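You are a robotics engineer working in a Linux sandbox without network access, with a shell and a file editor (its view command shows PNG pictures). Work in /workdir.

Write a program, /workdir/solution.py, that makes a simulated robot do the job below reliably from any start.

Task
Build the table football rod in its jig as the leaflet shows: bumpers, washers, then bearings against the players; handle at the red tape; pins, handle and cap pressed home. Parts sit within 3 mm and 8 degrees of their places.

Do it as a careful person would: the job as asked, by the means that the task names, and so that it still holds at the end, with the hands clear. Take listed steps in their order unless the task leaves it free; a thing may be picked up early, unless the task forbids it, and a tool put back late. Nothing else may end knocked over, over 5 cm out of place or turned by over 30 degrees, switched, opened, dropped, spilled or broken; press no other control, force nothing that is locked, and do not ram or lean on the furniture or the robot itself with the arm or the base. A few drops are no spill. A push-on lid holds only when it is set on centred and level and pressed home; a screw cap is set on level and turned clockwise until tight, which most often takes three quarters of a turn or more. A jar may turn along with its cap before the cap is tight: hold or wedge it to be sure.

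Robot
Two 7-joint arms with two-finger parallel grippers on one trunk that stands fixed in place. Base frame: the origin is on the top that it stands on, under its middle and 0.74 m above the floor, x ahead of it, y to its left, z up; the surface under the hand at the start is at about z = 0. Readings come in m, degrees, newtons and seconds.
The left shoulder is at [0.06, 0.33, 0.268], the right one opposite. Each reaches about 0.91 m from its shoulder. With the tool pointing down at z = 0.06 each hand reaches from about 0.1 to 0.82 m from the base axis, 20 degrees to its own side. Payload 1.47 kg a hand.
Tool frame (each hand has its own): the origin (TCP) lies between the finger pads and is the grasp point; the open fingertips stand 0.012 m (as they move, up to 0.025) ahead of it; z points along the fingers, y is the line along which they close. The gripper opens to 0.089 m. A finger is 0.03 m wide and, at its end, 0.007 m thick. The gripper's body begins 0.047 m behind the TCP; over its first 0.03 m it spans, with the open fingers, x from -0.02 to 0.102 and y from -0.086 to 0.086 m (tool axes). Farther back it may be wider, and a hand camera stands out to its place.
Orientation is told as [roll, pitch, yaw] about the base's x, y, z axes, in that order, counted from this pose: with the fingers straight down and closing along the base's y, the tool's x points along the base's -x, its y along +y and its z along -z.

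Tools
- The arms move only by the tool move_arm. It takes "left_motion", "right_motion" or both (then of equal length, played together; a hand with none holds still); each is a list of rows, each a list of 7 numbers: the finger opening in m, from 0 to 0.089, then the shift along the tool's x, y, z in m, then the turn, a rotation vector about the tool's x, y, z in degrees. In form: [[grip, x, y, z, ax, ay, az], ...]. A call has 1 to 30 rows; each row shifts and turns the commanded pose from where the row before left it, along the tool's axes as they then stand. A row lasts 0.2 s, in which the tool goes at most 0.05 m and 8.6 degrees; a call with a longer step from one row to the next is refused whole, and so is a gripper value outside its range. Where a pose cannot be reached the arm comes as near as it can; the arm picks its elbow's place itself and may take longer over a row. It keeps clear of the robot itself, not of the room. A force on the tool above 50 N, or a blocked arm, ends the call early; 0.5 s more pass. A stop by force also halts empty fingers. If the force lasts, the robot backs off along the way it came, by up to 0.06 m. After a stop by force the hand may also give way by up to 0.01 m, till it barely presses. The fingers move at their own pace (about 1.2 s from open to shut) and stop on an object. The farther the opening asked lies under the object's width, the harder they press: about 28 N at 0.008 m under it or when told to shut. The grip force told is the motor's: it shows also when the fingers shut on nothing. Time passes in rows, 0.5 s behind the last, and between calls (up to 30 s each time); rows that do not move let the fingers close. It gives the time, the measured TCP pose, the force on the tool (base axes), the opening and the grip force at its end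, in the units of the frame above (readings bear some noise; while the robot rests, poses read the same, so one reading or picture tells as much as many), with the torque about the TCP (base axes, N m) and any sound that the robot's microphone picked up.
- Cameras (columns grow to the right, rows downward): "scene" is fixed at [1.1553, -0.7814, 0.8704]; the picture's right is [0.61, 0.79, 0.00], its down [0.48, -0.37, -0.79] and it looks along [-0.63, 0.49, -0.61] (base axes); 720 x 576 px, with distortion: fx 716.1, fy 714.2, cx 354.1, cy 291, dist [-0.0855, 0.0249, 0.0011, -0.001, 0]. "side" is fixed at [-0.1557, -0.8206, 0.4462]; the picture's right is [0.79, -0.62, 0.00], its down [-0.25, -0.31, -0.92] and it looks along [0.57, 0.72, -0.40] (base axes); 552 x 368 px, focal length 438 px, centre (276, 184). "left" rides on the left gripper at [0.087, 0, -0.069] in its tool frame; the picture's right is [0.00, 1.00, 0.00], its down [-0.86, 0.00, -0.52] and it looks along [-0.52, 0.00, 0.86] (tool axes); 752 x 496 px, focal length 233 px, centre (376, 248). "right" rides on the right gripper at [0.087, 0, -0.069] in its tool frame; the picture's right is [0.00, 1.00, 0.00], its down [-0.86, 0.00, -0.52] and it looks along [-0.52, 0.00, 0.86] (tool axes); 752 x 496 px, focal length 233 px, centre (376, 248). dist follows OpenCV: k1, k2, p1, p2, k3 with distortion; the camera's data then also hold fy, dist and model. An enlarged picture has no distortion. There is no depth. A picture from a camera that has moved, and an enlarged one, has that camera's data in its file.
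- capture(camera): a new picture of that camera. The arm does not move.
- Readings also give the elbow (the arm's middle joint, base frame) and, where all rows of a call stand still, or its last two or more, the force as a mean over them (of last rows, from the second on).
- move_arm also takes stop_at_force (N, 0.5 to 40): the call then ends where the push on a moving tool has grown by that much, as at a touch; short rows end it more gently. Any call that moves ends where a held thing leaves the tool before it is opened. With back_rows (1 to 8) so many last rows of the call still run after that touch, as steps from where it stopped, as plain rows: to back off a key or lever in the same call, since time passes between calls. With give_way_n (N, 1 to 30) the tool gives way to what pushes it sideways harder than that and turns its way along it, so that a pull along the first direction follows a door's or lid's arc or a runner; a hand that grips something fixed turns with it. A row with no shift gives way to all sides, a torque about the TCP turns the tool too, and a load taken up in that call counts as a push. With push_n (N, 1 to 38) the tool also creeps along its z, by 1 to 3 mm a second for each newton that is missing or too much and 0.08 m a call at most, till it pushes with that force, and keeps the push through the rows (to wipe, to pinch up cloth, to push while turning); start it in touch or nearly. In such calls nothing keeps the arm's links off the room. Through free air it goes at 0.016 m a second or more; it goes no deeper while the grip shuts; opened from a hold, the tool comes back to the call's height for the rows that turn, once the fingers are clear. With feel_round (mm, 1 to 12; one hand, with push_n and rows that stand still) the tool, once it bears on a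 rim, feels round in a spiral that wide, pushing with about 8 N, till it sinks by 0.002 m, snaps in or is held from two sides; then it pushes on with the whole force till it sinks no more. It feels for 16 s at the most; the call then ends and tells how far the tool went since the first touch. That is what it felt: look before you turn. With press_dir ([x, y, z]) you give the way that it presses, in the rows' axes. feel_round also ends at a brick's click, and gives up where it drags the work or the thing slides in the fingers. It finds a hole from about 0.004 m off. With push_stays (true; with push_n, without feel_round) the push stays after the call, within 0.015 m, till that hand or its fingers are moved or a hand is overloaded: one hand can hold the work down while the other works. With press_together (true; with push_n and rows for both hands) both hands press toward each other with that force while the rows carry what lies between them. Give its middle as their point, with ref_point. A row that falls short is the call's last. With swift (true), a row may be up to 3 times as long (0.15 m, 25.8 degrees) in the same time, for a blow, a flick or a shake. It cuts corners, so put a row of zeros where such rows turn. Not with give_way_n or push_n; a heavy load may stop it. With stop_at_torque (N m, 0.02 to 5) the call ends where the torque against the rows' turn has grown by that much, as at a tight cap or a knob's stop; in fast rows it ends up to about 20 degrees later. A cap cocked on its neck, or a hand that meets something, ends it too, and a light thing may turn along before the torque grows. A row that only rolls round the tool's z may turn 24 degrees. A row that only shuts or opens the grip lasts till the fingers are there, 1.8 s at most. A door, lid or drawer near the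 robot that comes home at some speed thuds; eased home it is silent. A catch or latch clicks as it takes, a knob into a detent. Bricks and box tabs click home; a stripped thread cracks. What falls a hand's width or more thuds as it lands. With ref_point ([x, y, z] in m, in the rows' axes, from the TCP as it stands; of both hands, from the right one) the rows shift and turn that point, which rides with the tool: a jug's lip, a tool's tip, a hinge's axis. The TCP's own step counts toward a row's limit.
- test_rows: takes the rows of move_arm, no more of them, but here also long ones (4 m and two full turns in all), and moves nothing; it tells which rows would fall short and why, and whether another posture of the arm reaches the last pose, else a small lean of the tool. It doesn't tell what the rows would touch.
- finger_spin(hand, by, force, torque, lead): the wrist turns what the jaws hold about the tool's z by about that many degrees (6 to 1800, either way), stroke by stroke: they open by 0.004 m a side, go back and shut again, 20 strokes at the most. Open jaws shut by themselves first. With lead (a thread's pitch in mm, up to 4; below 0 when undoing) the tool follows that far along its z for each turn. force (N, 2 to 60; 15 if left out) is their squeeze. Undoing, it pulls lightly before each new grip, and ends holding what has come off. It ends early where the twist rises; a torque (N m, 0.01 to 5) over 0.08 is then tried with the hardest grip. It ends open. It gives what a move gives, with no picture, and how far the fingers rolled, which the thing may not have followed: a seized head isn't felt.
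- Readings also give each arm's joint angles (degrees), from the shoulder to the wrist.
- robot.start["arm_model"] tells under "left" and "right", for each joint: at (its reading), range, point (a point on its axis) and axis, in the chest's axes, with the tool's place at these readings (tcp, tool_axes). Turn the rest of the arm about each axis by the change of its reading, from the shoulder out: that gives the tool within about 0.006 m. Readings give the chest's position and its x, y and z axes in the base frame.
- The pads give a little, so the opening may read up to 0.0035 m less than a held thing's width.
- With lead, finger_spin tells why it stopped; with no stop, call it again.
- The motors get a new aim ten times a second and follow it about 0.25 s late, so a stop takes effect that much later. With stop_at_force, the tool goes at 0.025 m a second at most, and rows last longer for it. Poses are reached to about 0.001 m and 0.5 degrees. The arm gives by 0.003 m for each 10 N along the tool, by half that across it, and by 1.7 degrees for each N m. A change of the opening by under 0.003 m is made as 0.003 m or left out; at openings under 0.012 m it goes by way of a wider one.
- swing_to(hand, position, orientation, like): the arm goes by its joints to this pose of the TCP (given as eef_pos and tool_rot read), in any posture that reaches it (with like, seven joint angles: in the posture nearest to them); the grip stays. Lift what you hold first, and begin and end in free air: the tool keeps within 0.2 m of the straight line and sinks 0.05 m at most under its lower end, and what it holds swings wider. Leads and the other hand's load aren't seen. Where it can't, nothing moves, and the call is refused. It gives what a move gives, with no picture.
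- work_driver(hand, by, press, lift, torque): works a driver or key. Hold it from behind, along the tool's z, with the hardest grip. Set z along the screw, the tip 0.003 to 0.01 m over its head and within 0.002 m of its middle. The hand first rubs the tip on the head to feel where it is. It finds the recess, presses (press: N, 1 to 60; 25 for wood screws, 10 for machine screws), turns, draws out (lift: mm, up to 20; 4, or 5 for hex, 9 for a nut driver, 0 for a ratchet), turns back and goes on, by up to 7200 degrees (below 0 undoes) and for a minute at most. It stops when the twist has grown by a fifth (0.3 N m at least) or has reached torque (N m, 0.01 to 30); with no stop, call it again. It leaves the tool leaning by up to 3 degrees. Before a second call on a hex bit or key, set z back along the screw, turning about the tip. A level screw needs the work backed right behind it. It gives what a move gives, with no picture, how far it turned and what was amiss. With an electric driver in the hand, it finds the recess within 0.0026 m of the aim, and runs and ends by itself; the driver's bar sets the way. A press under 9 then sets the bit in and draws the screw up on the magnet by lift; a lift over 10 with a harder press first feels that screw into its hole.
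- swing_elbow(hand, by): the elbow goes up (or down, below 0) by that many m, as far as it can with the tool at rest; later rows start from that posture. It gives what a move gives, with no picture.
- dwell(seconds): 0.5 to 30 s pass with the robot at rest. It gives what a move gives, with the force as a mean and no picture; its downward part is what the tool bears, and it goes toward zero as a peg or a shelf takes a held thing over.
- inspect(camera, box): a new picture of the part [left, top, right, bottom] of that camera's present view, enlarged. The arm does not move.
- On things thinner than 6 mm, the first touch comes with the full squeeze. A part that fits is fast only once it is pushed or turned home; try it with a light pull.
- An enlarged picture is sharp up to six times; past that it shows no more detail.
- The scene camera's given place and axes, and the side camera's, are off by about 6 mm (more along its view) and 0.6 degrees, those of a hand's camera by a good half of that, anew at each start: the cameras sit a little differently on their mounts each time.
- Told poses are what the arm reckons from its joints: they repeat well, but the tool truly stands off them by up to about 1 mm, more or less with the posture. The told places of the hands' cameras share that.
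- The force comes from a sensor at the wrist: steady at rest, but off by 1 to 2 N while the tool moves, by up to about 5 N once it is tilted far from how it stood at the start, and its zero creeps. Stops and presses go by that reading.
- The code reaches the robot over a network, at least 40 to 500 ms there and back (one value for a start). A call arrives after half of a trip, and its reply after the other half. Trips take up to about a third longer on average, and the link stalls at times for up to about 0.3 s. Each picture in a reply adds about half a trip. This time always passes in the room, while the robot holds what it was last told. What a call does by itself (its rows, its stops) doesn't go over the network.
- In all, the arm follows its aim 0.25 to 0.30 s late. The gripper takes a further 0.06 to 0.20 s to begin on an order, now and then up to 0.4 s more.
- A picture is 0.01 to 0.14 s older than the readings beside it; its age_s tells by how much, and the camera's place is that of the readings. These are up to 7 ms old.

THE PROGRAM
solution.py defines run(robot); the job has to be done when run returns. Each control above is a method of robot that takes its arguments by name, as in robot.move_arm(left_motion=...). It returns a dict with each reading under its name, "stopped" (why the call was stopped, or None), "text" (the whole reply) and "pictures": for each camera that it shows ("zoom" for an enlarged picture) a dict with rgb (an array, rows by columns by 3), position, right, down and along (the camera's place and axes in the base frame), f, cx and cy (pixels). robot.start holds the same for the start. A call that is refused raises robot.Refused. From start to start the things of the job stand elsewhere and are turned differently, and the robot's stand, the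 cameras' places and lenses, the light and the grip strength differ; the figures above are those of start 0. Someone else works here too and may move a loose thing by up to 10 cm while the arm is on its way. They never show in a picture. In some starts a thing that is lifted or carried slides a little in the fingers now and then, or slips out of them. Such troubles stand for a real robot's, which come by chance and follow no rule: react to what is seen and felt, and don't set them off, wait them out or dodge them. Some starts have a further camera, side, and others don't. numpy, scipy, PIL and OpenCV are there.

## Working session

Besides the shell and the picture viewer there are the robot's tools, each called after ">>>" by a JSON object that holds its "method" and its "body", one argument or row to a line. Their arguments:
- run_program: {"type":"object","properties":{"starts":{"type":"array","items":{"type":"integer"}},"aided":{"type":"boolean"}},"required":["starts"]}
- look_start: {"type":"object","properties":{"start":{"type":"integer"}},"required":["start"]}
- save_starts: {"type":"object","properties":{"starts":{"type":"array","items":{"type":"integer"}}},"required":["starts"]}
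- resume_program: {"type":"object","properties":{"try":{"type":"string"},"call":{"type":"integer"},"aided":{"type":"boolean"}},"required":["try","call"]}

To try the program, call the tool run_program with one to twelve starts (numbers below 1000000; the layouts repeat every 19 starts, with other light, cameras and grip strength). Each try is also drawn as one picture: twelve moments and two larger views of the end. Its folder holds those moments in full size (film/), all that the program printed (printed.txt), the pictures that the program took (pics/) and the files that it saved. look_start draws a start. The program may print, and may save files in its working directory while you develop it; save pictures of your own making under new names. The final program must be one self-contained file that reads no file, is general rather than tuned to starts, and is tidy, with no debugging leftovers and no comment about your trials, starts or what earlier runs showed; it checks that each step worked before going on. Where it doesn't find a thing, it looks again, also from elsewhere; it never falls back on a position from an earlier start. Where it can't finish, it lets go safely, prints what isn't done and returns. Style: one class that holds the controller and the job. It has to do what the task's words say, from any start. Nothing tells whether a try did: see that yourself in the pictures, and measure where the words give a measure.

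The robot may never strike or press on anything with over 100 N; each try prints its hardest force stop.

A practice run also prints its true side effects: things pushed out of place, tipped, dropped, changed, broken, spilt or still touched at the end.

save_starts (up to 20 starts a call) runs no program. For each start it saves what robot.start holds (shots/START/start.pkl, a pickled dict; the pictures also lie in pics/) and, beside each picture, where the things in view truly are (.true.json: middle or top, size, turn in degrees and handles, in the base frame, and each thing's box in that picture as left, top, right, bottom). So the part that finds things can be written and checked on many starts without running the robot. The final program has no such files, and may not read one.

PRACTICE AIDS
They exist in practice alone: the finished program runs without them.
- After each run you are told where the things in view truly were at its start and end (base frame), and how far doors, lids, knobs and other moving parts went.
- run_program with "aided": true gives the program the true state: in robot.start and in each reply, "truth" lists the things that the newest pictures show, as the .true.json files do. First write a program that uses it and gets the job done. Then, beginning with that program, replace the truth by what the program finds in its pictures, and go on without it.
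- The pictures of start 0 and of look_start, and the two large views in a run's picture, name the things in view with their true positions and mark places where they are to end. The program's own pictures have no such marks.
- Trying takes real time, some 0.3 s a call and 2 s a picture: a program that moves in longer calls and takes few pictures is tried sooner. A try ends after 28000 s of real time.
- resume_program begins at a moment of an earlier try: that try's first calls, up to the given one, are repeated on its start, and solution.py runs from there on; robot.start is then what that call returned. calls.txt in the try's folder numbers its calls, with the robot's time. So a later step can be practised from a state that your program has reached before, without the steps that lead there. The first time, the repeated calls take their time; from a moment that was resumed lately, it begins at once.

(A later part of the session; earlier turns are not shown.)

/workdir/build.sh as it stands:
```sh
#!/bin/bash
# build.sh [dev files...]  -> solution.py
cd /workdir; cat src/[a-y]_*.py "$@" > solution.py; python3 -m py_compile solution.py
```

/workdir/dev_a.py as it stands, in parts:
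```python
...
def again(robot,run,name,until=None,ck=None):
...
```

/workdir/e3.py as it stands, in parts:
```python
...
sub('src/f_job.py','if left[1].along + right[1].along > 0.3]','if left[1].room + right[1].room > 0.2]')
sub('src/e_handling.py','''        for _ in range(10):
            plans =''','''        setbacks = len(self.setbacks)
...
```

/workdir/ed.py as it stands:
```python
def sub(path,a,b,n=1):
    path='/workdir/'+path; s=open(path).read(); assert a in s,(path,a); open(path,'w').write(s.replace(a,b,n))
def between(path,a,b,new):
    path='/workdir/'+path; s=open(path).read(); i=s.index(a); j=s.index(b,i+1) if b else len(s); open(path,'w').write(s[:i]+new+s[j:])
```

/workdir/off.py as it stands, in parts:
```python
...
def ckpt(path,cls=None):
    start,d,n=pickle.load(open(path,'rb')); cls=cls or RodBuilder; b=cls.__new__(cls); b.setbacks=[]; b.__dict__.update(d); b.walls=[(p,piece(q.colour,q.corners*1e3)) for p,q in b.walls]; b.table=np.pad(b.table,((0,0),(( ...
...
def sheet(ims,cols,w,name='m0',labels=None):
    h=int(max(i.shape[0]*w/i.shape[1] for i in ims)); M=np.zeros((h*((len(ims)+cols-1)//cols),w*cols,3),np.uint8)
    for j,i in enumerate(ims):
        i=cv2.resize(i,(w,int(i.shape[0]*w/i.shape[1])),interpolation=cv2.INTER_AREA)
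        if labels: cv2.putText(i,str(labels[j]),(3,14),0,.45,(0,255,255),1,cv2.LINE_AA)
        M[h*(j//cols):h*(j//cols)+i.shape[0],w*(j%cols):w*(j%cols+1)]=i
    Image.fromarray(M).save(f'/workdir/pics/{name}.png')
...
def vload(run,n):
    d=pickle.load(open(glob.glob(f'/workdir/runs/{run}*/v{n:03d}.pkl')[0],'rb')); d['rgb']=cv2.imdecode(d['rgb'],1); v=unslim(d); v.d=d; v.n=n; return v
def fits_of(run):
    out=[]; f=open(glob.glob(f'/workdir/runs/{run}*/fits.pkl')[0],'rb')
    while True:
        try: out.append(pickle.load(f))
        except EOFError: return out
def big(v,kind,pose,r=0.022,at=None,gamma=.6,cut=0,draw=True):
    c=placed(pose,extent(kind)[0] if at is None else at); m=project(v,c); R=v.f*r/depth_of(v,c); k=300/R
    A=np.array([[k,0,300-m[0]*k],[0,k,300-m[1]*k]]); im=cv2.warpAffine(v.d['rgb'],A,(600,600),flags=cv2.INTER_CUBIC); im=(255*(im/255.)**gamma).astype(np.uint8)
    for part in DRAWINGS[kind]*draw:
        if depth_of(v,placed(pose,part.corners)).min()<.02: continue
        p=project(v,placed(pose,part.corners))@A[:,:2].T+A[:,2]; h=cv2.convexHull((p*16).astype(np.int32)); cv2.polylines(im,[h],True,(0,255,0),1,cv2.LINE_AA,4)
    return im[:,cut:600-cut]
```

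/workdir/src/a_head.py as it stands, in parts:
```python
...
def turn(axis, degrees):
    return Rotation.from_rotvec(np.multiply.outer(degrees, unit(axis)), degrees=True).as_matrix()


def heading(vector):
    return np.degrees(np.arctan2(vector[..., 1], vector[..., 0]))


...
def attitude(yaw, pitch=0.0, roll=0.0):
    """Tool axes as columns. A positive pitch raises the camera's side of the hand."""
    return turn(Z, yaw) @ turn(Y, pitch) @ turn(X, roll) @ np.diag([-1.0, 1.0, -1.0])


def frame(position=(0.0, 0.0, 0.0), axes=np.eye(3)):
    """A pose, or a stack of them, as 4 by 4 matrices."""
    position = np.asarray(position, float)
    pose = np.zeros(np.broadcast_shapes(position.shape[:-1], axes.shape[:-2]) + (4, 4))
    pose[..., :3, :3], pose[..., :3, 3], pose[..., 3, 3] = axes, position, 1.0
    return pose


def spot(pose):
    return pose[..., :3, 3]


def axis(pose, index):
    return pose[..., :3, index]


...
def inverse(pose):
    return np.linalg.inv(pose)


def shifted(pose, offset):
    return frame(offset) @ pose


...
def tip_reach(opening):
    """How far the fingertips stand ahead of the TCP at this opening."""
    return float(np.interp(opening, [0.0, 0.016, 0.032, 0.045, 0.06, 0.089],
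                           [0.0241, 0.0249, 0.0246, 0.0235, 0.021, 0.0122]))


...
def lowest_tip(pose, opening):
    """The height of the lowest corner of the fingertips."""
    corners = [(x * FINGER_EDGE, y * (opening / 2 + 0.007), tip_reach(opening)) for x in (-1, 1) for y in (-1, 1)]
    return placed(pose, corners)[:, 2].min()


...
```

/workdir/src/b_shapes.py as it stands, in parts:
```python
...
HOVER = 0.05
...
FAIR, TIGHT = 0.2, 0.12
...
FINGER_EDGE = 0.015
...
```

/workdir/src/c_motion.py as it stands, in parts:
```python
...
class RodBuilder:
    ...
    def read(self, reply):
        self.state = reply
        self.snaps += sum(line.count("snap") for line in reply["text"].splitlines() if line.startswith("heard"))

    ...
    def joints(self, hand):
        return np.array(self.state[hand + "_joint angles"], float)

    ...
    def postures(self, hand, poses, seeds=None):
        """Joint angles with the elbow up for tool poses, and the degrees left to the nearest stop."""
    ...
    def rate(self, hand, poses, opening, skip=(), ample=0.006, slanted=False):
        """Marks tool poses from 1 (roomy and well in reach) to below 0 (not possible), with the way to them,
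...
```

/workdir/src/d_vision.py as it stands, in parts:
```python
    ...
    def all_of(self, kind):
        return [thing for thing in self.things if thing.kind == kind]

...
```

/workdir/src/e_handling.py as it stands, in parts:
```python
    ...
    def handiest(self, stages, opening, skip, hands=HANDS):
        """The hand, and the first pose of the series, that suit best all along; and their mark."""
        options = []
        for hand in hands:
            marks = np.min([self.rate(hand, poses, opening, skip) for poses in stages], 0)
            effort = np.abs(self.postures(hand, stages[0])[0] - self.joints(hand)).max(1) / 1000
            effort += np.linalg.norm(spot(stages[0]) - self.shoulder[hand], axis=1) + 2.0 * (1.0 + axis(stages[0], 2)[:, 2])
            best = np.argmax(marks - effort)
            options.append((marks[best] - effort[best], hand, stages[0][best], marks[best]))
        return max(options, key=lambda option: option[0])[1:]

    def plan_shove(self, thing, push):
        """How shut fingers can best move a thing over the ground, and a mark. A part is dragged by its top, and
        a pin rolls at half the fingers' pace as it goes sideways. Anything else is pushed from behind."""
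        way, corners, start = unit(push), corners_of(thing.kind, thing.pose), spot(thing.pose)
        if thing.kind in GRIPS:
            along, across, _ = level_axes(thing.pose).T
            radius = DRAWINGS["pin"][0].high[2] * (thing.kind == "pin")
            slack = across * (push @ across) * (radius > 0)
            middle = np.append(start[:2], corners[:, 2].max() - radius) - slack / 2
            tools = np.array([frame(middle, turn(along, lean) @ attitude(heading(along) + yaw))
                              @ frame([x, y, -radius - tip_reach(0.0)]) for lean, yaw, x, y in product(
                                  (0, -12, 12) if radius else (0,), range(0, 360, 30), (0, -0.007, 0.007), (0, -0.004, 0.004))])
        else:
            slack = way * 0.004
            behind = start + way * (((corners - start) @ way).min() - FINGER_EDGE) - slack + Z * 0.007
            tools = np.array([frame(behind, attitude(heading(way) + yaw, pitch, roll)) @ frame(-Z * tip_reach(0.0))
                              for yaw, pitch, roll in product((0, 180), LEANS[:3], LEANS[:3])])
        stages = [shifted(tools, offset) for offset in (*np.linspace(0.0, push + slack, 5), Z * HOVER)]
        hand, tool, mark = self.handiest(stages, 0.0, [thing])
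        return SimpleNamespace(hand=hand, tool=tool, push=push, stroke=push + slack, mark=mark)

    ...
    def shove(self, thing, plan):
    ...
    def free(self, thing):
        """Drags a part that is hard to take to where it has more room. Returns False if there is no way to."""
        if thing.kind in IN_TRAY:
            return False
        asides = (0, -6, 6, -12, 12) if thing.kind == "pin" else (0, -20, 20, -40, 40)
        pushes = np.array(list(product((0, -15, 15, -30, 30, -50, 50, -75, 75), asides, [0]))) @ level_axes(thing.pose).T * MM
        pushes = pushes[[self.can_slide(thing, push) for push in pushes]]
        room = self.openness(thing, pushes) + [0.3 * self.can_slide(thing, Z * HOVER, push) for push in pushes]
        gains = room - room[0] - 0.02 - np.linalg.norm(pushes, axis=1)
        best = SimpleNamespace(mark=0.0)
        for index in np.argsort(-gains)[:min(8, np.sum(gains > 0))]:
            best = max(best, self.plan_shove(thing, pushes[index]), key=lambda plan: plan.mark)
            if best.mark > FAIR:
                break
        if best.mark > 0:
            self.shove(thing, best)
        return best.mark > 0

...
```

```bash
cd /workdir && python3 - <<'E'
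from ed import *
sub('src/e_handling.py','''        options = []
        for hand in hands:
            marks = np.min([self.rate(hand, poses, opening, skip) for poses in stages], 0)
            effort = np.abs(self.postures(hand, stages[0])[0] - self.joints(hand)).max(1) / 1000
            effort += np.linalg.norm(spot(stages[0]) - self.shoulder[hand], axis=1) + 2.0 * (1.0 + axis(stages[0], 2)[:, 2])
            best = np.argmax(marks - effort)
            options.append((marks[best] - effort[best], hand, stages[0][best], marks[best]))
''','''        options = []
        for hand in hands:
            effort = np.abs(self.postures(hand, stages[0])[0] - self.joints(hand)).max(1) / 1000
            effort += np.linalg.norm(spot(stages[0]) - self.shoulder[hand], axis=1) + 2.0 * (1.0 + axis(stages[0], 2)[:, 2])
            marks, chosen = np.ones(len(effort)), np.arange(len(effort))
            for poses in stages:
                marks[chosen] = np.minimum(marks[chosen], self.rate(hand, poses[chosen], opening, skip))
                chosen = chosen[np.argsort((effort - marks)[chosen])[:160]]
            best = chosen[0]
            options.append((marks[best] - effort[best], hand, stages[0][best], marks[best]))
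''')
sub('src/e_handling.py','''                                  (0, -12, 12) if radius else (0,), range(0, 360, 30), (0, -0.007, 0.007), (0, -0.004, 0.004))])''',
'''                                  (0, -12, 12) if radius else (0,), range(0, 360, 15), (0, -0.01, 0.01), (0, -0.004, 0.004))])''')
sub('src/e_handling.py','''        stages = [shifted(tools, offset) for offset in (*np.linspace(0.0, push + slack, 5), Z * HOVER)]''',
'''        offsets = np.linspace(0.0, push + slack, 2 + int(np.linalg.norm(push + slack) / 0.004))
        stages = [shifted(tools, offset) for offset in (*offsets, Z * HOVER)]''')
sub('src/e_handling.py','''            if best.mark > FAIR:
                break
        if best.mark > 0:
            self.shove(thing, best)''','''            if best.mark > 1.5 * FAIR:
                break
        if best.mark > 0:
            self.shove(thing, best)''')
E
cat > t47.py <<'E'
exec(open('off.py').read())
for ck in ('081_start313/ck_round24','081_start313/ck_round28','082_start313/ck_round52','080_start308/ck_round69'):
    b=ckpt(f'runs/{ck}.pkl'); th=[t for t in b.all_of('pin') if (t.name=='pin 3' if '313' in ck else not t.fitted)][0]
    print(ck,(spot(th.pose)*1e3).round(1),len(b.setbacks)); ps=b.plan_shove; b.setbacks=[]
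    def f(t,push):
        t0=time.time(); p=ps(t,push); print('  ',(push*1e3).round(),p.hand,'%.2f'%p.mark,(spot(p.tool)*1e3).round(1),axis(p.tool,2).round(2),round(heading(axis(p.tool,0))),'%.0fs'%(time.time()-t0),flush=True); return p
    b.plan_shove=f; b.shove=lambda t,p: None
    b.free(th)
E
python3 t47.py
```

```text
081_start313/ck_round24 [378.8 -85.    6.4] 0
   [ 8. 31.  0.] right 0.19 [386.4 -77.2  34.4] [-0.21 -0.03 -0.98] 69 17s
   [10. 17.  0.] right -0.01 [382.1 -81.9  36.8] [ 0.  0. -1.] 23 14s
   [ 4. 16.  0.] right 0.21 [383.3 -77.7  36.8] [ 0.  0. -1.] 68 10s
   [ 5. 51.  0.] right 0.16 [386.4 -77.2  34.4] [-0.21 -0.03 -0.98] 69 19s
   [ 2. 31.  0.] right 0.21 [385.1 -81.5  36.8] [ 0.  0. -1.] 23 14s
   [12.  2.  0.] right -0.26 [382.2 -80.5  36.8] [ 0.  0. -1.] 8 12s
   [6. 1. 0.] right 0.21 [372.2 -94.7  36.8] [ 0.  0. -1.] 68 10s
   [ 1. 76.  0.] right -0.07 [383.2 -82.8  36.8] [ 0.  0. -1.] 38 27s
081_start313/ck_round28 [378.7 -85.2   6.7] 0
   [ 8. 31.  0.] right 0.20 [386.2 -77.4  34.8] [-0.21 -0.03 -0.98] 68 16s
   [10. 17.  0.] right -0.03 [381.9 -82.1  37.2] [ 0.  0. -1.] 23 13s
   [ 4. 16.  0.] right 0.27 [384.9 -81.7  37.2] [ 0.  0. -1.] 23 10s
   [ 5. 51.  0.] right 0.14 [386.2 -77.4  34.8] [-0.21 -0.03 -0.98] 68 19s
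   [ 2. 31.  0.] right 0.27 [386.1 -82.6  37.2] [ 0.  0. -1.] 38 14s
   [12.  2.  0.] right -0.13 [368.8 -88.1  38.8] [-0.21 -0.03 -0.98] -142 11s
   [6. 1. 0.] right 0.25 [372.  -94.8  37.2] [ 0.  0. -1.] 68 9s
   [ 2. 76.  0.] right -0.09 [383.1 -83.   37.2] [ 0.  0. -1.] 38 25s
082_start313/ck_round52 [377.1 -79.5   6.4] 3
   [11. 16.  0.] right 0.14 [387.6 -77.   34. ] [-0.21 -0.02 -0.98] 36 13s
   [ 9. 31.  0.] right 0.17 [387.6 -77.   34. ] [-0.21 -0.02 -0.98] 36 15s
   [ 5. 15.  0.] right 0.25 [389.6 -74.1  34.2] [-0.21 -0.02 -0.98] 51 10s
   [ 7. 51.  0.] right -0.04 [387.6 -77.   34. ] [-0.21 -0.02 -0.98] 36 20s
   [ 5. 76.  0.] right -0.12 [386.6 -74.3  34.2] [-0.21 -0.02 -0.98] 51 27s
   [12.  1.  0.] right -0.07 [376.  -75.7  36.5] [-0.21 -0.02 -0.98] -159 12s
   [ 3. 30.  0.] right 0.25 [389.6 -74.1  34.2] [-0.21 -0.02 -0.98] 51 15s
   [6. 1. 0.] right 0.14 [384.5 -77.2  36.9] [ 0.  0. -1.] 35 9s
080_start308/ck_round69 [ 328.6 -284.1    6.5] 0
   [17. -8.  0.] right 0.46 [ 338.2 -289.    35. ] [-0.19 -0.09 -0.98] -49 28s
```

```bash
cd /workdir && python3 - <<'E'
from ed import *
s=open('src/e_handling.py').read()
a=s.index("            tools = np.array([frame(middle, turn(along, lean)"); b=s.index("        else:\n            slack = way * 0.004")
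s=s[:a]+'''            touches = ((0, 0.0), (0, -0.01), (0, 0.01), (30, -FINGER_EDGE), (-30, FINGER_EDGE))
            tools = np.array([frame(middle, turn(along, lean)) @ frame(Z * radius, attitude(heading(along) + yaw, pitch))
                              @ frame([x, y, -tip_reach(0.0)]) for lean, yaw, (pitch, x), y in product(
                                  (0, -12, 12) if radius else (0,), range(0, 360, 15), touches, (0, -0.004, 0.004))])
'''+s[b:]
open('src/e_handling.py','w').write(s)
E
python3 - <<'E'
exec(open('/workdir/off.py').read())
for p,x in ((30,-.015),(-30,.015)):
    t=frame(Z*.012,attitude(40,p))@frame([x,0,-tip_reach(0.)]); print(p,lowest_tip(t,0.))
E
```

```text
30 -0.0029999999999999957
-30 -0.0029999999999999957
```

```bash
cd /workdir && sed -i 's/(30, -FINGER_EDGE), (-30, FINGER_EDGE))/(30, FINGER_EDGE), (-30, -FINGER_EDGE))/' src/e_handling.py && python3 t47.py; cat > dev_t.py <<'E'
def run(robot): again(robot,'081_start313','room_for_the_players',until='player 1')
E
./build.sh dev.py dev_a.py dev_t.py
```

```text
081_start313/ck_round24 [378.8 -85.    6.4] 0
   [ 8. 31.  0.] right 0.19 [386.4 -77.2  34.4] [-0.21 -0.03 -0.98] 69 18s
   [10. 17.  0.] right 0.14 [383.1 -87.4  39.8] [ 0.21  0.28 -0.94] 35 15s
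   [ 4. 16.  0.] right 0.21 [383.3 -77.7  36.8] [ 0.  0. -1.] 68 12s
   [ 5. 51.  0.] right 0.16 [386.4 -77.2  34.4] [-0.21 -0.03 -0.98] 69 22s
   [ 2. 31.  0.] right 0.21 [385.1 -81.5  36.8] [ 0.  0. -1.] 23 17s
   [12.  2.  0.] right -0.18 [376.7 -81.8  36.6] [-0.21 -0.03 -0.98] -141 15s
   [6. 1. 0.] right 0.21 [372.2 -94.7  36.8] [ 0.  0. -1.] 68 12s
   [ 1. 76.  0.] right 0.13 [383.7 -86.5  39.6] [ 0.11  0.37 -0.92] 49 31s
081_start313/ck_round28 [378.7 -85.2   6.7] 0
   [ 8. 31.  0.] right 0.20 [386.2 -77.4  34.8] [-0.21 -0.03 -0.98] 68 18s
   [10. 17.  0.] right 0.20 [383.  -87.6  40.2] [ 0.21  0.28 -0.94] 35 15s
   [ 4. 16.  0.] right 0.27 [384.9 -81.7  37.2] [ 0.  0. -1.] 23 12s
   [ 5. 51.  0.] right 0.14 [386.2 -77.4  34.8] [-0.21 -0.03 -0.98] 68 21s
   [ 2. 31.  0.] right 0.27 [386.1 -82.6  37.2] [ 0.  0. -1.] 38 17s
   [12.  2.  0.] right -0.13 [368.8 -88.1  38.8] [-0.21 -0.03 -0.98] -142 14s
   [6. 1. 0.] right 0.25 [372.  -94.8  37.2] [ 0.  0. -1.] 68 11s
   [ 2. 76.  0.] right 0.15 [383.5 -86.7  40. ] [ 0.12  0.37 -0.92] 49 27s
082_start313/ck_round52 [377.1 -79.5   6.4] 3
   [11. 16.  0.] right 0.14 [387.6 -77.   34. ] [-0.21 -0.02 -0.98] 36 14s
   [ 9. 31.  0.] right 0.17 [387.6 -77.   34. ] [-0.21 -0.02 -0.98] 36 17s
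   [ 5. 15.  0.] right 0.25 [389.6 -74.1  34.2] [-0.21 -0.02 -0.98] 51 12s
   [ 7. 51.  0.] right -0.04 [387.6 -77.   34. ] [-0.21 -0.02 -0.98] 36 20s
   [ 5. 76.  0.] right -0.12 [386.6 -74.3  34.2] [-0.21 -0.02 -0.98] 51 26s
   [12.  1.  0.] right -0.07 [376.  -75.7  36.5] [-0.21 -0.02 -0.98] -159 12s
   [ 3. 30.  0.] right 0.25 [389.6 -74.1  34.2] [-0.21 -0.02 -0.98] 51 16s
   [6. 1. 0.] right 0.14 [384.5 -77.2  36.9] [ 0.  0. -1.] 35 12s
080_start308/ck_round69 [ 328.6 -284.1    6.5] 0
   [17. -8.  0.] right 0.46 [ 338.2 -289.    35. ] [-0.19 -0.09 -0.98] -49 30s
```

>>> {"method": "resume_program", "body": {
  "try": "081_start313",
  "call": 63
}}

```text
start 313: the program ran to its end; ended at 275 s after 97 calls; force stops 0; side effects: none; picture: runs/084_start313/film.png
truly, at the start (base frame, m): football player middle [0.463, 0.2, 0.013], turned -94.0 degrees; player chest middle [0.438, 0.132, 0.007], turned -47.0 degrees; football player middle [0.396, 0.267, 0.013], turned -85.0 degrees; player chest middle [0.238, 0.167, 0.007], turned 88.0 degrees; football player middle [0.371, 0.34, 0.013], turned -88.0 degrees; player chest middle [0.433, 0.026, 0.007], turned 60.0 degrees; player rod middle [0.188, -0.07, 0.022], turned 90.0 degrees; rod bumper middle [0.405, -0.27, 0.019], turned 90.0 degrees; rod bumper middle [0.473, -0.27, 0.019], turned 90.0 degrees; rod washer middle [0.405, -0.318, 0.021], turned 90.0 degrees; rod washer middle [0.473, -0.318, 0.021], turned 90.0 degrees; rod bearing middle [0.405, -0.366, 0.025], turned -126.0 degrees; rod bearing middle [0.473, -0.366, 0.025], turned -126.0 degrees; end cap middle [0.473, -0.439, 0.017], turned -90.0 degrees; push pin middle [0.378, -0.072, 0.004], turned 98.0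 degrees; push pin middle [0.368, -0.312, 0.008], turned 156.0 degrees
truly, at the end (base frame, m): football player middle [0.463, 0.2, 0.013], turned -94.0 degrees; player chest middle [0.438, 0.132, 0.007], turned -47.0 degrees; football player middle [0.396, 0.267, 0.013], turned -85.0 degrees; player chest middle [0.238, 0.167, 0.007], turned 88.0 degrees; football player middle [0.371, 0.34, 0.013], turned -88.0 degrees; player chest middle [0.433, 0.026, 0.007], turned 60.0 degrees; player rod middle [0.188, -0.07, 0.022], turned 90.0 degrees; rod bumper middle [0.405, -0.27, 0.019], turned 90.0 degrees; rod bumper middle [0.473, -0.27, 0.019], turned 90.0 degrees; rod washer middle [0.405, -0.318, 0.021], turned 90.0 degrees; rod washer middle [0.473, -0.318, 0.021], turned 90.0 degrees; rod bearing middle [0.405, -0.366, 0.025], turned -126.0 degrees; rod bearing middle [0.473, -0.366, 0.025], turned -126.0 degrees; end cap middle [0.473, -0.439, 0.017], turned -90.0 degrees; push pin middle [0.461, -0.059, 0.005], turned -122.0 degrees; push pin middle [0.368, -0.312, 0.008], turned 156.0 degrees
```

```bash
cd /workdir; grep "SHOVE\|PLAN pin\|STEP\|FOUND\|push_n" runs/084_start313/log.txt | sed 's/play<move_all<//; s/, .press_dir.: \[[^]]*\]//; s/STOP stopped in/STOP/' | cut -c1-170; cat build.sh; cat src/z_run.py
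```

```text
  PLAN pin 3 right via [446. -60.   6.] -0.01 w8 dem0.61  tilt8
  FOUND pin 3 [378. -85.   6.] -> [379. -85.   6.] 
  SHOVE pin 3 right [ 5. 51.  0.] 0.26
99 184s move<shift<shove {'stop_at_force': 12.0, 'push_n': 4.0} R p[400.5, -34.5, 39.6] r[-9.0, 21.3, -130.6] F[-1.2, -1.9, 4.6] w0.0/22   
  FOUND pin 3 [379. -85.   6.] -> [395. -32.   6.] 
  PLAN pin 3 right via [460. -46.   6.] 0.89 w12 dem0.23  tilt8
STEP room for the players True snaps 0
#!/bin/bash
# build.sh [dev files...]  -> solution.py
cd /workdir; cat src/[a-y]_*.py "$@" > solution.py; python3 -m py_compile solution.py


def run(robot):
    RodBuilder(robot).build()
```

```bash
cd /workdir && sed -n 1,96p src/a_head.py; sed -n 270,313p src/b_sight.py; ./build.sh src/z_run.py; python3 -m pyflakes solution.py 2>&1 | head; awk 'length>130' solution.py | wc -l; wc solution.py
```

```text
"""Builds the table football rod in its jig with two arms and their hand cameras."""

from contextlib import suppress
from functools import lru_cache
from itertools import product
from types import SimpleNamespace

import cv2
import numpy as np
from scipy.optimize import least_squares
from scipy.spatial import ConvexHull
from scipy.spatial.transform import Rotation

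HANDS = ("left", "right")
SIDE = {"left": 1.0, "right": -1.0}
OTHER = {"left": "right", "right": "left"}
X, Y, Z = np.eye(3)
MM = 0.001
MAX_OPENING = 0.089


def unit(vector):
    return np.asarray(vector, float) / np.linalg.norm(vector)


def turn(axis, degrees):
    return Rotation.from_rotvec(np.multiply.outer(degrees, unit(axis)), degrees=True).as_matrix()


def heading(vector):
    return np.degrees(np.arctan2(vector[..., 1], vector[..., 0]))


def wrap(degrees, period=360.0):
    return (degrees + period / 2) % period - period / 2


def attitude(yaw, pitch=0.0, roll=0.0):
    """Tool axes as columns. A positive pitch raises the camera's side of the hand."""
    return turn(Z, yaw) @ turn(Y, pitch) @ turn(X, roll) @ np.diag([-1.0, 1.0, -1.0])


def frame(position=(0.0, 0.0, 0.0), axes=np.eye(3)):
    """A pose, or a stack of them, as 4 by 4 matrices."""
    position = np.asarray(position, float)
    pose = np.zeros(np.broadcast_shapes(position.shape[:-1], axes.shape[:-2]) + (4, 4))
    pose[..., :3, :3], pose[..., :3, 3], pose[..., 3, 3] = axes, position, 1.0
    return pose


def spot(pose):
    return pose[..., :3, 3]


def axis(pose, index):
    return pose[..., :3, index]


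def placed(pose, points):
    """Points of a frame, told in the frame that its pose is told in."""
    return np.asarray(points, float) @ np.swapaxes(pose[..., :3, :3], -1, -2) + (
        spot(pose)[..., None, :] if pose.ndim > 2 else spot(pose))


def inverse(pose):
    return np.linalg.inv(pose)


def shifted(pose, offset):
    return frame(offset) @ pose


def turned_about(pose, point, degrees, direction=Z):
    return frame(point, turn(direction, degrees)) @ shifted(pose, -np.asarray(point))


def level_axes(pose):
    return turn(Z, heading(axis(pose, 0)))


def upright(pose):
    return abs(axis(pose, 0)[2]) > 0.9


def slope(vector):
    return float(np.degrees(np.arcsin(np.clip(vector[2], -1.0, 1.0))))


def angle_between(first, second):
    return float(np.degrees(np.linalg.norm(Rotation.from_matrix(first[:3, :3].T @ second[:3, :3]).as_rotvec())))


def apart(first, second, distance, degrees):
    return np.linalg.norm(spot(first) - spot(second)) > distance or angle_between(first, second) > degrees


        if view.names is None:
            view.names = colour_names(view)
        rays = grid - spot(view.pose)
        weight = in_view(view, grid) * (rays[..., 2] ** 2 / (rays ** 2).sum(-1)) ** 2
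        total += weight * sample(np.float32(np.isin(MAIN_COLOURS, colours))[view.names], project(view, grid))[..., 0]
        weights += weight
    return total / weights


def table_top(views):
    """Which points of the level grid lie over the table."""
    shown = cv2.morphologyEx(np.uint8(mosaic(views, ["table"], 0.0) > 0.5), cv2.MORPH_OPEN, np.ones((9, 9)))
    _, labels, stats, _ = cv2.connectedComponentsWithStats(shown)
    large = np.flatnonzero(stats[:, cv2.CC_STAT_AREA] * CELL ** 2 > 0.02)[1:]
    return cv2.fillConvexPoly(np.zeros_like(shown), cv2.convexHull(cv2.findNonZero(np.uint8(np.isin(labels, large)))), 1) > 0


def patches(views, colours, size, height, area):
    """Places on a level plane that show a patch of these colours and this size, the clearest first."""
    inner = np.round(np.array(size[::-1]) / CELL / 2).astype(int) * 2 + 1
    outer = inner + 2 * max(3, inner.min() // 4)
    shown = mosaic(views, colours, height) * area
    middle = cv2.blur(shown, inner.tolist())
    border = (cv2.blur(shown, outer.tolist()) * outer.prod() - middle * inner.prod()) / (outer.prod() - inner.prod())
    score = cv2.GaussianBlur(middle - border * (1.0 if min(size) < 0.04 else 0.5), (0, 0), 0.7)
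    peaks = (score >= cv2.dilate(score, np.ones(np.maximum(inner[::-1], 7)))) & (score > 0.05)
    return level_grid(height)[peaks][np.argsort(-score[peaks])]


def finger_pieces(opening):
    """The fingers as they hide things from the hand's own camera."""
    half, tip = opening / 2 / MM, tip_reach(opening) / MM
    return [block("black", x, (sign * near, sign * far), z) for sign in (-1, 1) for x, near, far, z in (
        (15.5, half - 0.3, half + 7.5, (tip - 40, tip + 0.5)), (10, half, half + 14.5, (tip - 44, tip - 7)),
        (17, half + 1, half + 30, (tip - 70, tip - 34)))]


def make_view(picture, pose, hidden, hand=None):
    smooth = cv2.GaussianBlur(picture["rgb"], (0, 0), 0.9).astype(np.float32)
    return SimpleNamespace(smooth=smooth, tones=tone(smooth), f=picture["f"], pose=pose, hidden=hidden,
                           hand=hand, names=None,
                           centre=np.array([picture["cx"], picture["cy"]]) - 0.5,
                           size=np.array(smooth.shape[1::-1], float))

python3.13: No module named pyflakes
2
  2150  14263 120031 solution.py
```

```bash
cd /workdir && rm -rf src_bak8 && cp -r src src_bak8 && ./build.sh dev.py dev_a.py dev_r.py && tail -2 solution.py
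```

```text
Dev.route=_r
def run(robot): fresh(robot)
```

>>> {"method": "run_program", "body": {
  "starts": [329,336,323,325,326,328]
}}

```text
start 329: the program ran to its end; ended at 2213 s after 1441 calls; force stops 0; side effects: none; picture: runs/085_start329/film.png
truly, at the start (base frame, m): football player middle [0.454, 0.263, 0.013], turned -86.0 degrees; player chest middle [0.252, 0.312, 0.007], turned 95.0 degrees; football player middle [0.43, 0.324, 0.013], turned -89.0 degrees; player chest middle [0.295, 0.222, 0.007], turned 18.0 degrees; football player middle [0.306, 0.421, 0.013], turned -85.0 degrees; player chest middle [0.439, 0.184, 0.007], turned -92.0 degrees; player rod middle [0.188, -0.02, 0.022], turned 90.0 degrees; rod bumper middle [0.405, -0.22, 0.019], turned 90.0 degrees; rod bumper middle [0.473, -0.22, 0.019], turned 90.0 degrees; rod washer middle [0.405, -0.268, 0.021], turned 90.0 degrees; rod washer middle [0.473, -0.268, 0.021], turned 90.0 degrees; rod bearing middle [0.405, -0.316, 0.025], turned -126.0 degrees; rod bearing middle [0.473, -0.316, 0.025], turned -126.0 degrees; end cap middle [0.473, -0.389, 0.017], turned -90.0 degrees; push pin middle [0.387, -0.101, 0.004], turned 69.0 degrees; push pin middle [0.29, -0.337, 0.004], turned -90.0 degrees
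truly, at the end (base frame, m): football player middle [0.296, -0.02, 0.043], turned -90.0 degrees; player chest middle [0.311, 0.149, 0.053], turned 90.0 degrees; football player middle [0.296, -0.19, 0.043], turned -90.0 degrees; player chest middle [0.31, -0.021, 0.053], turned 90.0 degrees; football player middle [0.297, 0.149, 0.043], turned -90.0 degrees; player chest middle [0.309, -0.19, 0.053], turned -90.0 degrees; player rod middle [0.31, -0.02, 0.045], turned 180.0 degrees; rod bumper middle [0.311, 0.181, 0.045], turned 180.0 degrees; rod bumper middle [0.31, -0.221, 0.045], turned 180.0 degrees; rod washer middle [0.309, -0.235, 0.045], turned 180.0 degrees; rod washer middle [0.311, 0.194, 0.045], turned 180.0 degrees; rod bearing middle [0.309, -0.251, 0.045], turned 180.0 degrees; rod bearing middle [0.311, 0.211, 0.045], turned 180.0 degrees; end cap middle [0.311, 0.414, 0.045], turned 0.0 degrees; push pin middle [0.311, 0.149, 0.051], turned -61.0 degrees; push pin middle [0.31, -0.02, 0.052], turned 44.0 degrees
bearings Lost
All parts are on their seats and pressed, but 4 of 5 push fits were heard to snap.

start 336: the program ran to its end; ended at 1952 s after 1342 calls; force stops 0; side effects: none; picture: runs/085_start336/film.png
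truly, at the start (base frame, m): football player middle [0.464, 0.194, 0.013], turned -92.0 degrees; player chest middle [0.258, 0.294, 0.007], turned 4.0 degrees; football player middle [0.471, 0.269, 0.013], turned -108.0 degrees; player chest middle [0.438, 0.125, 0.007], turned -50.0 degrees; football player middle [0.384, 0.362, 0.013], turned -71.0 degrees; player chest middle [0.453, -0.127, 0.007], turned -60.0 degrees; player rod middle [0.188, -0.07, 0.022], turned 90.0 degrees; rod bumper middle [0.405, -0.27, 0.019], turned 90.0 degrees; rod bumper middle [0.473, -0.27, 0.019], turned 90.0 degrees; rod washer middle [0.405, -0.318, 0.021], turned 90.0 degrees; rod washer middle [0.473, -0.318, 0.021], turned 90.0 degrees; rod bearing middle [0.405, -0.366, 0.025], turned -126.0 degrees; rod bearing middle [0.473, -0.366, 0.025], turned -126.0 degrees; end cap middle [0.473, -0.439, 0.017], turned -90.0 degrees; push pin middle [0.455, 0.041, 0.004], turned -41.0 degrees; push pin middle [0.247, -0.328, 0.004], turned -35.0 degrees
truly, at the end (base frame, m): football player middle [0.296, 0.099, 0.043], turned -90.0 degrees; player chest middle [0.31, 0.099, 0.053], turned 90.0 degrees; football player middle [0.296, -0.071, 0.043], turned -90.0 degrees; player chest middle [0.311, -0.24, 0.053], turned -90.0 degrees; football player middle [0.297, -0.241, 0.043], turned -90.0 degrees; player chest middle [0.311, -0.07, 0.053], turned -90.0 degrees; player rod middle [0.31, -0.071, 0.045], turned 0.0 degrees; rod bumper middle [0.31, 0.13, 0.045], turned 0.0 degrees; rod bumper middle [0.31, -0.272, 0.045], turned 0.0 degrees; rod washer middle [0.31, 0.144, 0.045], turned -180.0 degrees; rod washer middle [0.31, -0.286, 0.045], turned 0.0 degrees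; rod bearing middle [0.31, 0.16, 0.045], turned 0.0 degrees; rod bearing middle [0.31, -0.302, 0.045], turned 0.0 degrees; end cap middle [0.31, 0.364, 0.045], turned 0.0 degrees; push pin middle [0.31, -0.071, 0.052], turned -46.0 degrees; push pin middle [0.31, 0.099, 0.051], turned -60.0 degrees
rod again
All parts are on their seats and pressed, but 4 of 5 push fits were heard to snap.

start 323: the program ran to its end; ended at 1746 s after 1341 calls; force stops 0; side effects: none; picture: runs/085_start323/film.png
truly, at the start (base frame, m): football player middle [0.297, 0.191, 0.013], turned -80.0 degrees; player chest middle [0.409, -0.06, 0.007], turned 160.0 degrees; football player middle [0.39, 0.269, 0.013], turned -92.0 degrees; player chest middle [0.125, 0.084, 0.007], turned 155.0 degrees; football player middle [0.366, 0.362, 0.013], turned -84.0 degrees; player chest middle [0.454, -0.184, 0.007], turned 79.0 degrees; player rod middle [0.188, -0.07, 0.022], turned 90.0 degrees; rod bumper middle [0.405, -0.27, 0.019], turned 90.0 degrees; rod bumper middle [0.473, -0.27, 0.019], turned 90.0 degrees; rod washer middle [0.405, -0.318, 0.021], turned 90.0 degrees; rod washer middle [0.473, -0.318, 0.021], turned 90.0 degrees; rod bearing middle [0.405, -0.366, 0.025], turned -126.0 degrees; rod bearing middle [0.473, -0.366, 0.025], turned -126.0 degrees; end cap middle [0.473, -0.439, 0.017], turned -90.0 degrees; push pin middle [0.572, -0.318, 0.004], turned 173.0 degrees; push pin middle [0.611, -0.364, 0.004], turned 61.0 degrees
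truly, at the end (base frame, m): football player middle [0.295, 0.101, 0.043], turned -90.0 degrees; player chest middle [0.31, -0.07, 0.053], turned 90.0 degrees; football player middle [0.296, -0.069, 0.043], turned -90.0 degrees; player chest middle [0.309, 0.1, 0.053], turned 90.0 degrees; football player middle [0.296, -0.239, 0.043], turned -90.0 degrees; player chest middle [0.31, -0.239, 0.053], turned 90.0 degrees; player rod middle [0.31, -0.069, 0.045], turned 0.0 degrees; rod bumper middle [0.31, -0.27, 0.045], turned -180.0 degrees; rod bumper middle [0.309, 0.132, 0.045], turned 0.0 degrees; rod washer middle [0.309, 0.145, 0.045], turned 0.0 degrees; rod washer middle [0.31, -0.284, 0.045], turned 0.0 degrees; rod bearing middle [0.309, 0.162, 0.045], turned 0.0 degrees; rod bearing middle [0.31, -0.3, 0.045], turned 0.0 degrees; end cap middle [0.306, 0.383, 0.011], turned -89.0 degrees; push pin middle [0.309, 0.101, 0.051], turned -58.0 degrees; push pin middle [0.31, -0.239, 0.052], turned 31.0 degrees
pin 1 again
handle and cap Blocked
Stopped: handle and cap did not pass its check. Not done: handle and cap, last look

start 325: the program ran to its end; ended at 1945 s after 1264 calls; force stops 0; side effects: none; picture: runs/085_start325/film.png
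truly, at the start (base frame, m): football player middle [0.381, 0.153, 0.013], turned -87.0 degrees; player chest middle [0.592, 0.162, 0.007], turned -164.0 degrees; football player middle [0.367, 0.235, 0.013], turned -96.0 degrees; player chest middle [0.408, -0.003, 0.007], turned -168.0 degrees; football player middle [0.528, 0.382, 0.013], turned 160.0 degrees; player chest middle [0.45, -0.238, 0.007], turned -22.0 degrees; player rod middle [0.188, -0.12, 0.022], turned 90.0 degrees; rod bumper middle [0.405, -0.32, 0.019], turned 90.0 degrees; rod bumper middle [0.473, -0.32, 0.019], turned 90.0 degrees; rod washer middle [0.405, -0.368, 0.021], turned 90.0 degrees; rod washer middle [0.473, -0.368, 0.021], turned 90.0 degrees; rod bearing middle [0.405, -0.416, 0.025], turned -126.0 degrees; rod bearing middle [0.473, -0.416, 0.025], turned -126.0 degrees; end cap middle [0.473, -0.489, 0.017], turned -90.0 degrees; push pin middle [0.233, -0.396, 0.004], turned 176.0 degrees; push pin middle [0.229, -0.353, 0.004], turned -141.0 degrees
truly, at the end (base frame, m): football player middle [0.296, -0.121, 0.043], turned -90.0 degrees; player chest middle [0.31, -0.12, 0.053], turned -90.0 degrees; football player middle [0.296, 0.049, 0.043], turned -90.0 degrees; player chest middle [0.31, -0.29, 0.053], turned -90.0 degrees; football player middle [0.297, -0.291, 0.043], turned -90.0 degrees; player chest middle [0.31, 0.049, 0.053], turned -90.0 degrees; player rod middle [0.31, -0.121, 0.045], turned 0.0 degrees; rod bumper middle [0.31, -0.322, 0.045], turned 0.0 degrees; rod bumper middle [0.309, 0.08, 0.045], turned 0.0 degrees; rod washer middle [0.309, 0.094, 0.045], turned 0.0 degrees; rod washer middle [0.31, -0.335, 0.045], turned 0.0 degrees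; rod bearing middle [0.309, 0.11, 0.045], turned 0.0 degrees; rod bearing middle [0.311, -0.352, 0.045], turned 0.0 degrees; end cap middle [0.309, 0.313, 0.045], turned 0.0 degrees; push pin middle [0.31, -0.121, 0.051], turned -45.0 degrees; push pin middle [0.311, -0.291, 0.051], turned 41.0 degrees
rod again
All parts are on their seats and pressed, but 4 of 5 push fits were heard to snap.

start 326: the program ran to its end; ended at 1618 s after 1195 calls; force stops 0; side effects: none; picture: runs/085_start326/film.png
truly, at the start (base frame, m): football player middle [0.475, 0.2, 0.013], turned -107.0 degrees; player chest middle [0.405, 0.127, 0.007], turned -94.0 degrees; football player middle [0.375, 0.283, 0.013], turned -82.0 degrees; player chest middle [0.461, -0.121, 0.007], turned -74.0 degrees; football player middle [0.361, 0.359, 0.013], turned 95.0 degrees; player chest middle [0.424, 0.04, 0.007], turned 0.0 degrees; player rod middle [0.188, -0.07, 0.022], turned 90.0 degrees; rod bumper middle [0.405, -0.27, 0.019], turned 90.0 degrees; rod bumper middle [0.473, -0.27, 0.019], turned 90.0 degrees; rod washer middle [0.405, -0.318, 0.021], turned 90.0 degrees; rod washer middle [0.473, -0.318, 0.021], turned 90.0 degrees; rod bearing middle [0.405, -0.366, 0.025], turned -126.0 degrees; rod bearing middle [0.473, -0.366, 0.025], turned -126.0 degrees; end cap middle [0.473, -0.439, 0.017], turned -90.0 degrees; push pin middle [0.106, 0.036, 0.004], turned 129.0 degrees; push pin middle [0.484, -0.232, 0.004], turned -34.0 degrees
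truly, at the end (base frame, m): football player middle [0.296, -0.071, 0.043], turned -90.0 degrees; player chest middle [0.31, -0.071, 0.053], turned -90.0 degrees; football player middle [0.296, -0.241, 0.043], turned -90.0 degrees; player chest middle [0.31, 0.099, 0.053], turned -90.0 degrees; football player middle [0.296, 0.099, 0.043], turned -90.0 degrees; player chest middle [0.31, -0.24, 0.053], turned 90.0 degrees; player rod middle [0.31, -0.071, 0.045], turned -180.0 degrees; rod bumper middle [0.311, -0.273, 0.045], turned -180.0 degrees; rod bumper middle [0.31, 0.13, 0.045], turned -180.0 degrees; rod washer middle [0.31, 0.144, 0.045], turned -180.0 degrees; rod washer middle [0.311, -0.286, 0.045], turned 180.0 degrees; rod bearing middle [0.31, 0.16, 0.045], turned -180.0 degrees; rod bearing middle [0.311, -0.303, 0.045], turned -180.0 degrees; end cap middle [0.31, 0.364, 0.045], turned 0.0 degrees; push pin middle [0.31, -0.071, 0.051], turned 15.0 degrees; push pin middle [0.31, 0.099, 0.052], turned -58.0 degrees
All parts are on their seats and pressed, but 4 of 5 push fits were heard to snap.

start 328: the program ran to its end; ended at 2119 s after 1415 calls; force stops 0; side effects: none; picture: runs/085_start328/film.png
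truly, at the start (base frame, m): football player middle [0.421, 0.15, 0.013], turned -90.0 degrees; player chest middle [0.587, 0.168, 0.007], turned 146.0 degrees; football player middle [0.386, 0.216, 0.013], turned -84.0 degrees; player chest middle [0.422, -0.002, 0.007], turned -139.0 degrees; football player middle [0.309, 0.324, 0.013], turned -72.0 degrees; player chest middle [0.421, -0.087, 0.007], turned -37.0 degrees; player rod middle [0.188, -0.12, 0.022], turned 90.0 degrees; rod bumper middle [0.405, -0.32, 0.019], turned 90.0 degrees; rod bumper middle [0.473, -0.32, 0.019], turned 90.0 degrees; rod washer middle [0.405, -0.368, 0.021], turned 90.0 degrees; rod washer middle [0.473, -0.368, 0.021], turned 90.0 degrees; rod bearing middle [0.405, -0.416, 0.025], turned -126.0 degrees; rod bearing middle [0.473, -0.416, 0.025], turned -126.0 degrees; end cap middle [0.473, -0.489, 0.017], turned -90.0 degrees; push pin middle [0.316, 0.103, 0.004], turned -7.0 degrees; push pin middle [0.083, -0.087, 0.004], turned -34.0 degrees
truly, at the end (base frame, m): football player middle [0.296, -0.29, 0.043], turned -90.0 degrees; player chest middle [0.309, 0.049, 0.053], turned 90.0 degrees; football player middle [0.296, -0.12, 0.043], turned -90.0 degrees; player chest middle [0.31, -0.29, 0.053], turned -90.0 degrees; football player middle [0.295, 0.049, 0.043], turned -90.0 degrees; player chest middle [0.31, -0.121, 0.053], turned -90.0 degrees; player rod middle [0.31, -0.121, 0.045], turned 0.0 degrees; rod bumper middle [0.31, -0.322, 0.045], turned 0.0 degrees; rod bumper middle [0.309, 0.081, 0.045], turned 0.0 degrees; rod washer middle [0.309, 0.094, 0.045], turned 0.0 degrees; rod washer middle [0.31, -0.336, 0.045], turned 0.0 degrees;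 rod bearing middle [0.309, 0.111, 0.045], turned 0.0 degrees; rod bearing middle [0.31, -0.352, 0.045], turned 0.0 degrees; end cap middle [0.308, 0.314, 0.045], turned 0.0 degrees; push pin middle [0.31, -0.29, 0.051], turned -11.0 degrees; push pin middle [0.309, 0.049, 0.052], turned -60.0 degrees
player 2 Lost
rod again
pin 1 Lost
All parts are on their seats and pressed, but 4 of 5 push fits were heard to snap.
```

```bash
cd /workdir; n=$(grep -n "CHECKPOINT ck_handle" runs/085_start323/log.txt | cut -d: -f1); tail -n +$n runs/085_start323/log.txt | grep -n "PLAN\|STEP\|INHAND\|FOUND\|NOROUTE\|STOP\|heard\|reach\|REFUSED" | sed 's/play<move_all<//; s/STOP stopped in/STOP/' | cut -c1-230 | head -40
```

```text
2:  PLAN handle 1 right direct 0.72 w30 dem0.00  tilt0
40:  INHAND handle ok [-1.5 -0.8  0.9] 1.5
46:1220 1585s move<shift<thread {'stop_at_force': 6.0} R p[314.5, -562.8, 64.5] r[0.0, -1.1, 91.1] F[-1.5, 0.4, -1.4] w28.0/16  STOP row 12 (right hand): the force on the tool changed by as much as was asked; the commanded pose no
50:1224 1591s move<shift<thread {'stop_at_force': 6.0} R p[313.3, -561.9, 64.5] r[0.0, -1.5, 91.1] F[-1.2, -0.2, -1.9] w28.0/16  STOP row 13 (right hand): the force on the tool changed by as much as was asked; the commanded pose n
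56:1230 1598s move<shift<thread {'stop_at_force': 6.0} R p[315.7, -564.0, 64.7] r[0.0, -1.5, 91.1] F[-1.2, 0.0, -1.4] w28.0/17  STOP row 12 (right hand): the force on the tool changed by as much as was asked; the commanded pose no
65:1239 1608s move<shift<thread {'stop_at_force': 6.0} R p[314.3, -562.5, 63.0] r[0.0, -1.6, 91.1] F[-1.4, 0.2, -1.1] w28.0/16  STOP row 13 (right hand): the force on the tool changed by as much as was asked; the commanded pose no
75:1249 1619s move<shift<thread {'stop_at_force': 6.0} R p[314.4, -563.6, 65.8] r[-0.1, -1.1, 91.1] F[-0.7, 0.8, -1.3] w28.0/16  STOP row 12 (right hand): the force on the tool changed by as much as was asked; the commanded pose n
90:  INHAND handle ok [-0.5 -0.   0.8] 0.6
99:  PLAN cap 1 right via [440.   0.  11.] 0.39 w22 dem0.00  tilt0
129:  INHAND cap ok [-1.5 -0.5  0.7] 0.1
131:1290 1677s move<shift<put_down {'stop_at_force': 2.0} R p[439.1, -0.1, 31.0] r[0.0, -0.2, -90.0] F[-0.7, 1.2, -0.4] w22.0/28  STOP row 10 (right hand): the force on the tool changed by as much as was asked; the commanded pose 
136:  PLAN cap 1 left direct 1.01 w22 dem0.12  tilt0
184:  INHAND cap SLID [ 1.4 -0.4  5.4] 26.2
185:  NOROUTE left [  11. -107.  103.  181.  -34.  -70.  -52.]
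186:STEP handle and cap Blocked
187:  NOROUTE left [  11. -107.  103.  181.  -34.  -70.  -52.]
188:  NOROUTE left [  11. -107.  103.  181.  -34.  -70.  -52.]
189:  NOROUTE left [  11. -107.  103.  181.  -34.  -70.  -52.]
190:  NOROUTE left [  11. -107.  103.  181.  -34.  -70.  -52.]
191:  NOROUTE left [  11. -107.  103.  181.  -34.  -70.  -52.]
192:  NOROUTE left [  11. -107.  103.  181.  -34.  -70.  -52.]
193:  NOROUTE left [  11. -107.  103.  181.  -34.  -70.  -52.]
194:1336 1741s move<shift<let_go {'stop_at_force': 3.0} L p[305.9, 393.5, 30.9] r[0.1, -30.1, -89.4] F[-0.4, -0.6, 0.8] w22.0/27  STOP row 19 (left hand): the force on the tool changed by as much as was asked; the commanded pose n
```

```bash
cd /workdir && n=$(grep -n "CHECKPOINT ck_handle" runs/085_start323/log.txt | cut -d: -f1); tail -n +$n runs/085_start323/log.txt | sed -n '150,184p' | grep -v "swing<" | sed 's/play<move_all<//; s/STOP stopped in/STOP/' | cut -c1-150 | tail -28; v=$(tail -n +$n runs/085_start323/log.txt | grep -B3 "INHAND cap SLID" | grep pic | awk '{print $2}'); cat > t44.py <<E
exec(open('off.py').read())
ims=[]
for n in ($v-1,$v):
    v=vload('085_start323',n); h=v.d['held'][v.d['hand']]
    p=v.d['tool']@inverse(h[1]) if h else [t for t in v.d['things'] if t[1]=='cap'][0][2]
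    ims.append(big(v,'cap',p,r=.03))
F=[f for f in fits_of('085_start323') if f[0]==$v]
ims.append(big(v,'cap',F[-1][3],r=.03))
sheet(ims,3,380)
E
python3 t44.py
```

```text
1310 1700s move<settle<pick  L p[439.5, 11.0, 48.8] r[-0.1, -30.0, -90.0] F[-0.6, -0.6, -0.2] w42.0/0   
1311 1701s move<shift<settle  L p[439.2, 10.9, 47.5] r[-0.1, -30.0, -90.0] F[-0.6, -0.4, -0.2] w42.0/0   
1312 1702s move<shift<settle  L p[439.2, 11.0, 47.6] r[-0.1, -30.0, -90.0] F[-0.6, -0.3, -0.2] w42.0/0   
1313 1702s move<shift<settle  L p[440.1, 10.5, 48.7] r[-0.1, -30.0, -90.1] F[-0.6, -0.5, -0.3] w42.0/0   
1314 1703s move<shift<settle  L p[440.1, 10.5, 48.6] r[-0.1, -30.0, -90.0] F[-0.6, -0.4, -0.3] w42.0/0   
1315 1704s move<shift<settle  L p[439.0, 11.2, 48.8] r[-0.1, -30.0, -90.0] F[-0.5, -0.4, -0.2] w42.0/0   
1316 1705s move<shift<settle  L p[439.0, 11.0, 47.5] r[-0.1, -30.0, -90.0] F[-0.4, -0.6, -0.5] w42.0/0   
1317 1707s move<shift<pick {'stop_at_force': 4.0} L p[438.7, 10.6, 29.9] r[-0.1, -30.0, -90.0] F[-0.6, -0.2, -0.2] w42.0/0   
1318 1708s move<settle<pick  L p[438.7, 10.6, 29.9] r[-0.1, -30.0, -90.0] F[-0.6, -0.3, -0.1] w42.0/0   
1319 1709s move<shift<settle  L p[440.3, 10.9, 30.3] r[-0.1, -30.0, -90.1] F[-0.4, -0.5, -0.2] w42.0/0   
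1320 1710s move<shift<settle  L p[440.1, 10.9, 30.2] r[-0.1, -30.0, -90.0] F[-0.4, -0.5, -0.2] w42.0/0   
1321 1710s move<shift<settle  L p[438.5, 10.5, 29.9] r[-0.1, -30.0, -90.0] F[-0.2, -0.5, -0.4] w42.0/0   
1322 1711s move<shift<settle  L p[440.3, 10.9, 30.1] r[-0.1, -30.0, -90.1] F[-0.4, -0.5, -0.4] w42.0/0   
1323 1712s move<shift<settle  L p[438.8, 10.7, 30.7] r[-0.1, -30.0, -90.0] F[-0.3, -0.2, -0.4] w42.0/0   
1324 1713s move<shift<settle  L p[440.2, 10.7, 31.1] r[-0.1, -30.0, -90.1] F[-0.3, -0.2, -0.4] w42.0/0   
1325 1715s play<set_grip<pick<fetch<thread  L p[439.5, 10.2, 30.8] r[-0.1, -30.0, -90.1] F[-0.4, -0.5, -0.3] w22.0/27   
1326 1716s move<shift<pick  L p[439.5, 11.4, 42.7] r[-0.1, -30.0, -90.0] F[-0.4, -0.1, -0.3] w22.0/27   
1327 1717s move<shift<pick  L p[439.4, 11.0, 80.7] r[0.0, -30.0, -90.1] F[-0.4, -0.6, -0.2] w22.0/27   
1328 1719s move<glide<travel  L p[459.5, 132.5, 97.3] r[1.1, -29.3, -91.1] F[-0.4, -0.6, -0.4] w22.0/28   
1329 1721s move<glide<travel  L p[438.4, 245.4, 108.7] r[1.5, -29.0, -91.3] F[-0.3, -0.6, -0.1] w22.0/27   
1331 1724s move<glide<travel  L p[382.3, 335.6, 113.8] r[1.5, -29.0, -91.2] F[-0.4, -0.5, -0.2] w22.0/27   
1332 1726s move<glide<travel  L p[305.4, 393.8, 115.3] r[0.2, -30.1, -89.3] F[-0.3, -0.4, -0.2] w22.0/27   
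1334 1727s play<travel<carry<thread<fit_pair  L p[305.6, 394.0, 115.5] r[0.1, -30.1, -89.4] F[-0.2, -0.6, -0.4] w22.0/27   
1335 inspect left enlarge<enlarge<snap<look_in_hand<look_in_hand
   pic 108
   fit cap v[108] m0.48 [304.3, 384.6, 95.7] h-89.3 d [0.1, -0.5, 0.0] [-0.0, -0.4, -0.1]
   fit cap v[108] m0.56 [304.5, 383.0, 90.5] h-89.0 d [-1.4, -0.4, 2.3] [-0.1, 2.2, -0.5]
  INHAND cap SLID [ 1.4 -0.4  5.4] 26.2
```

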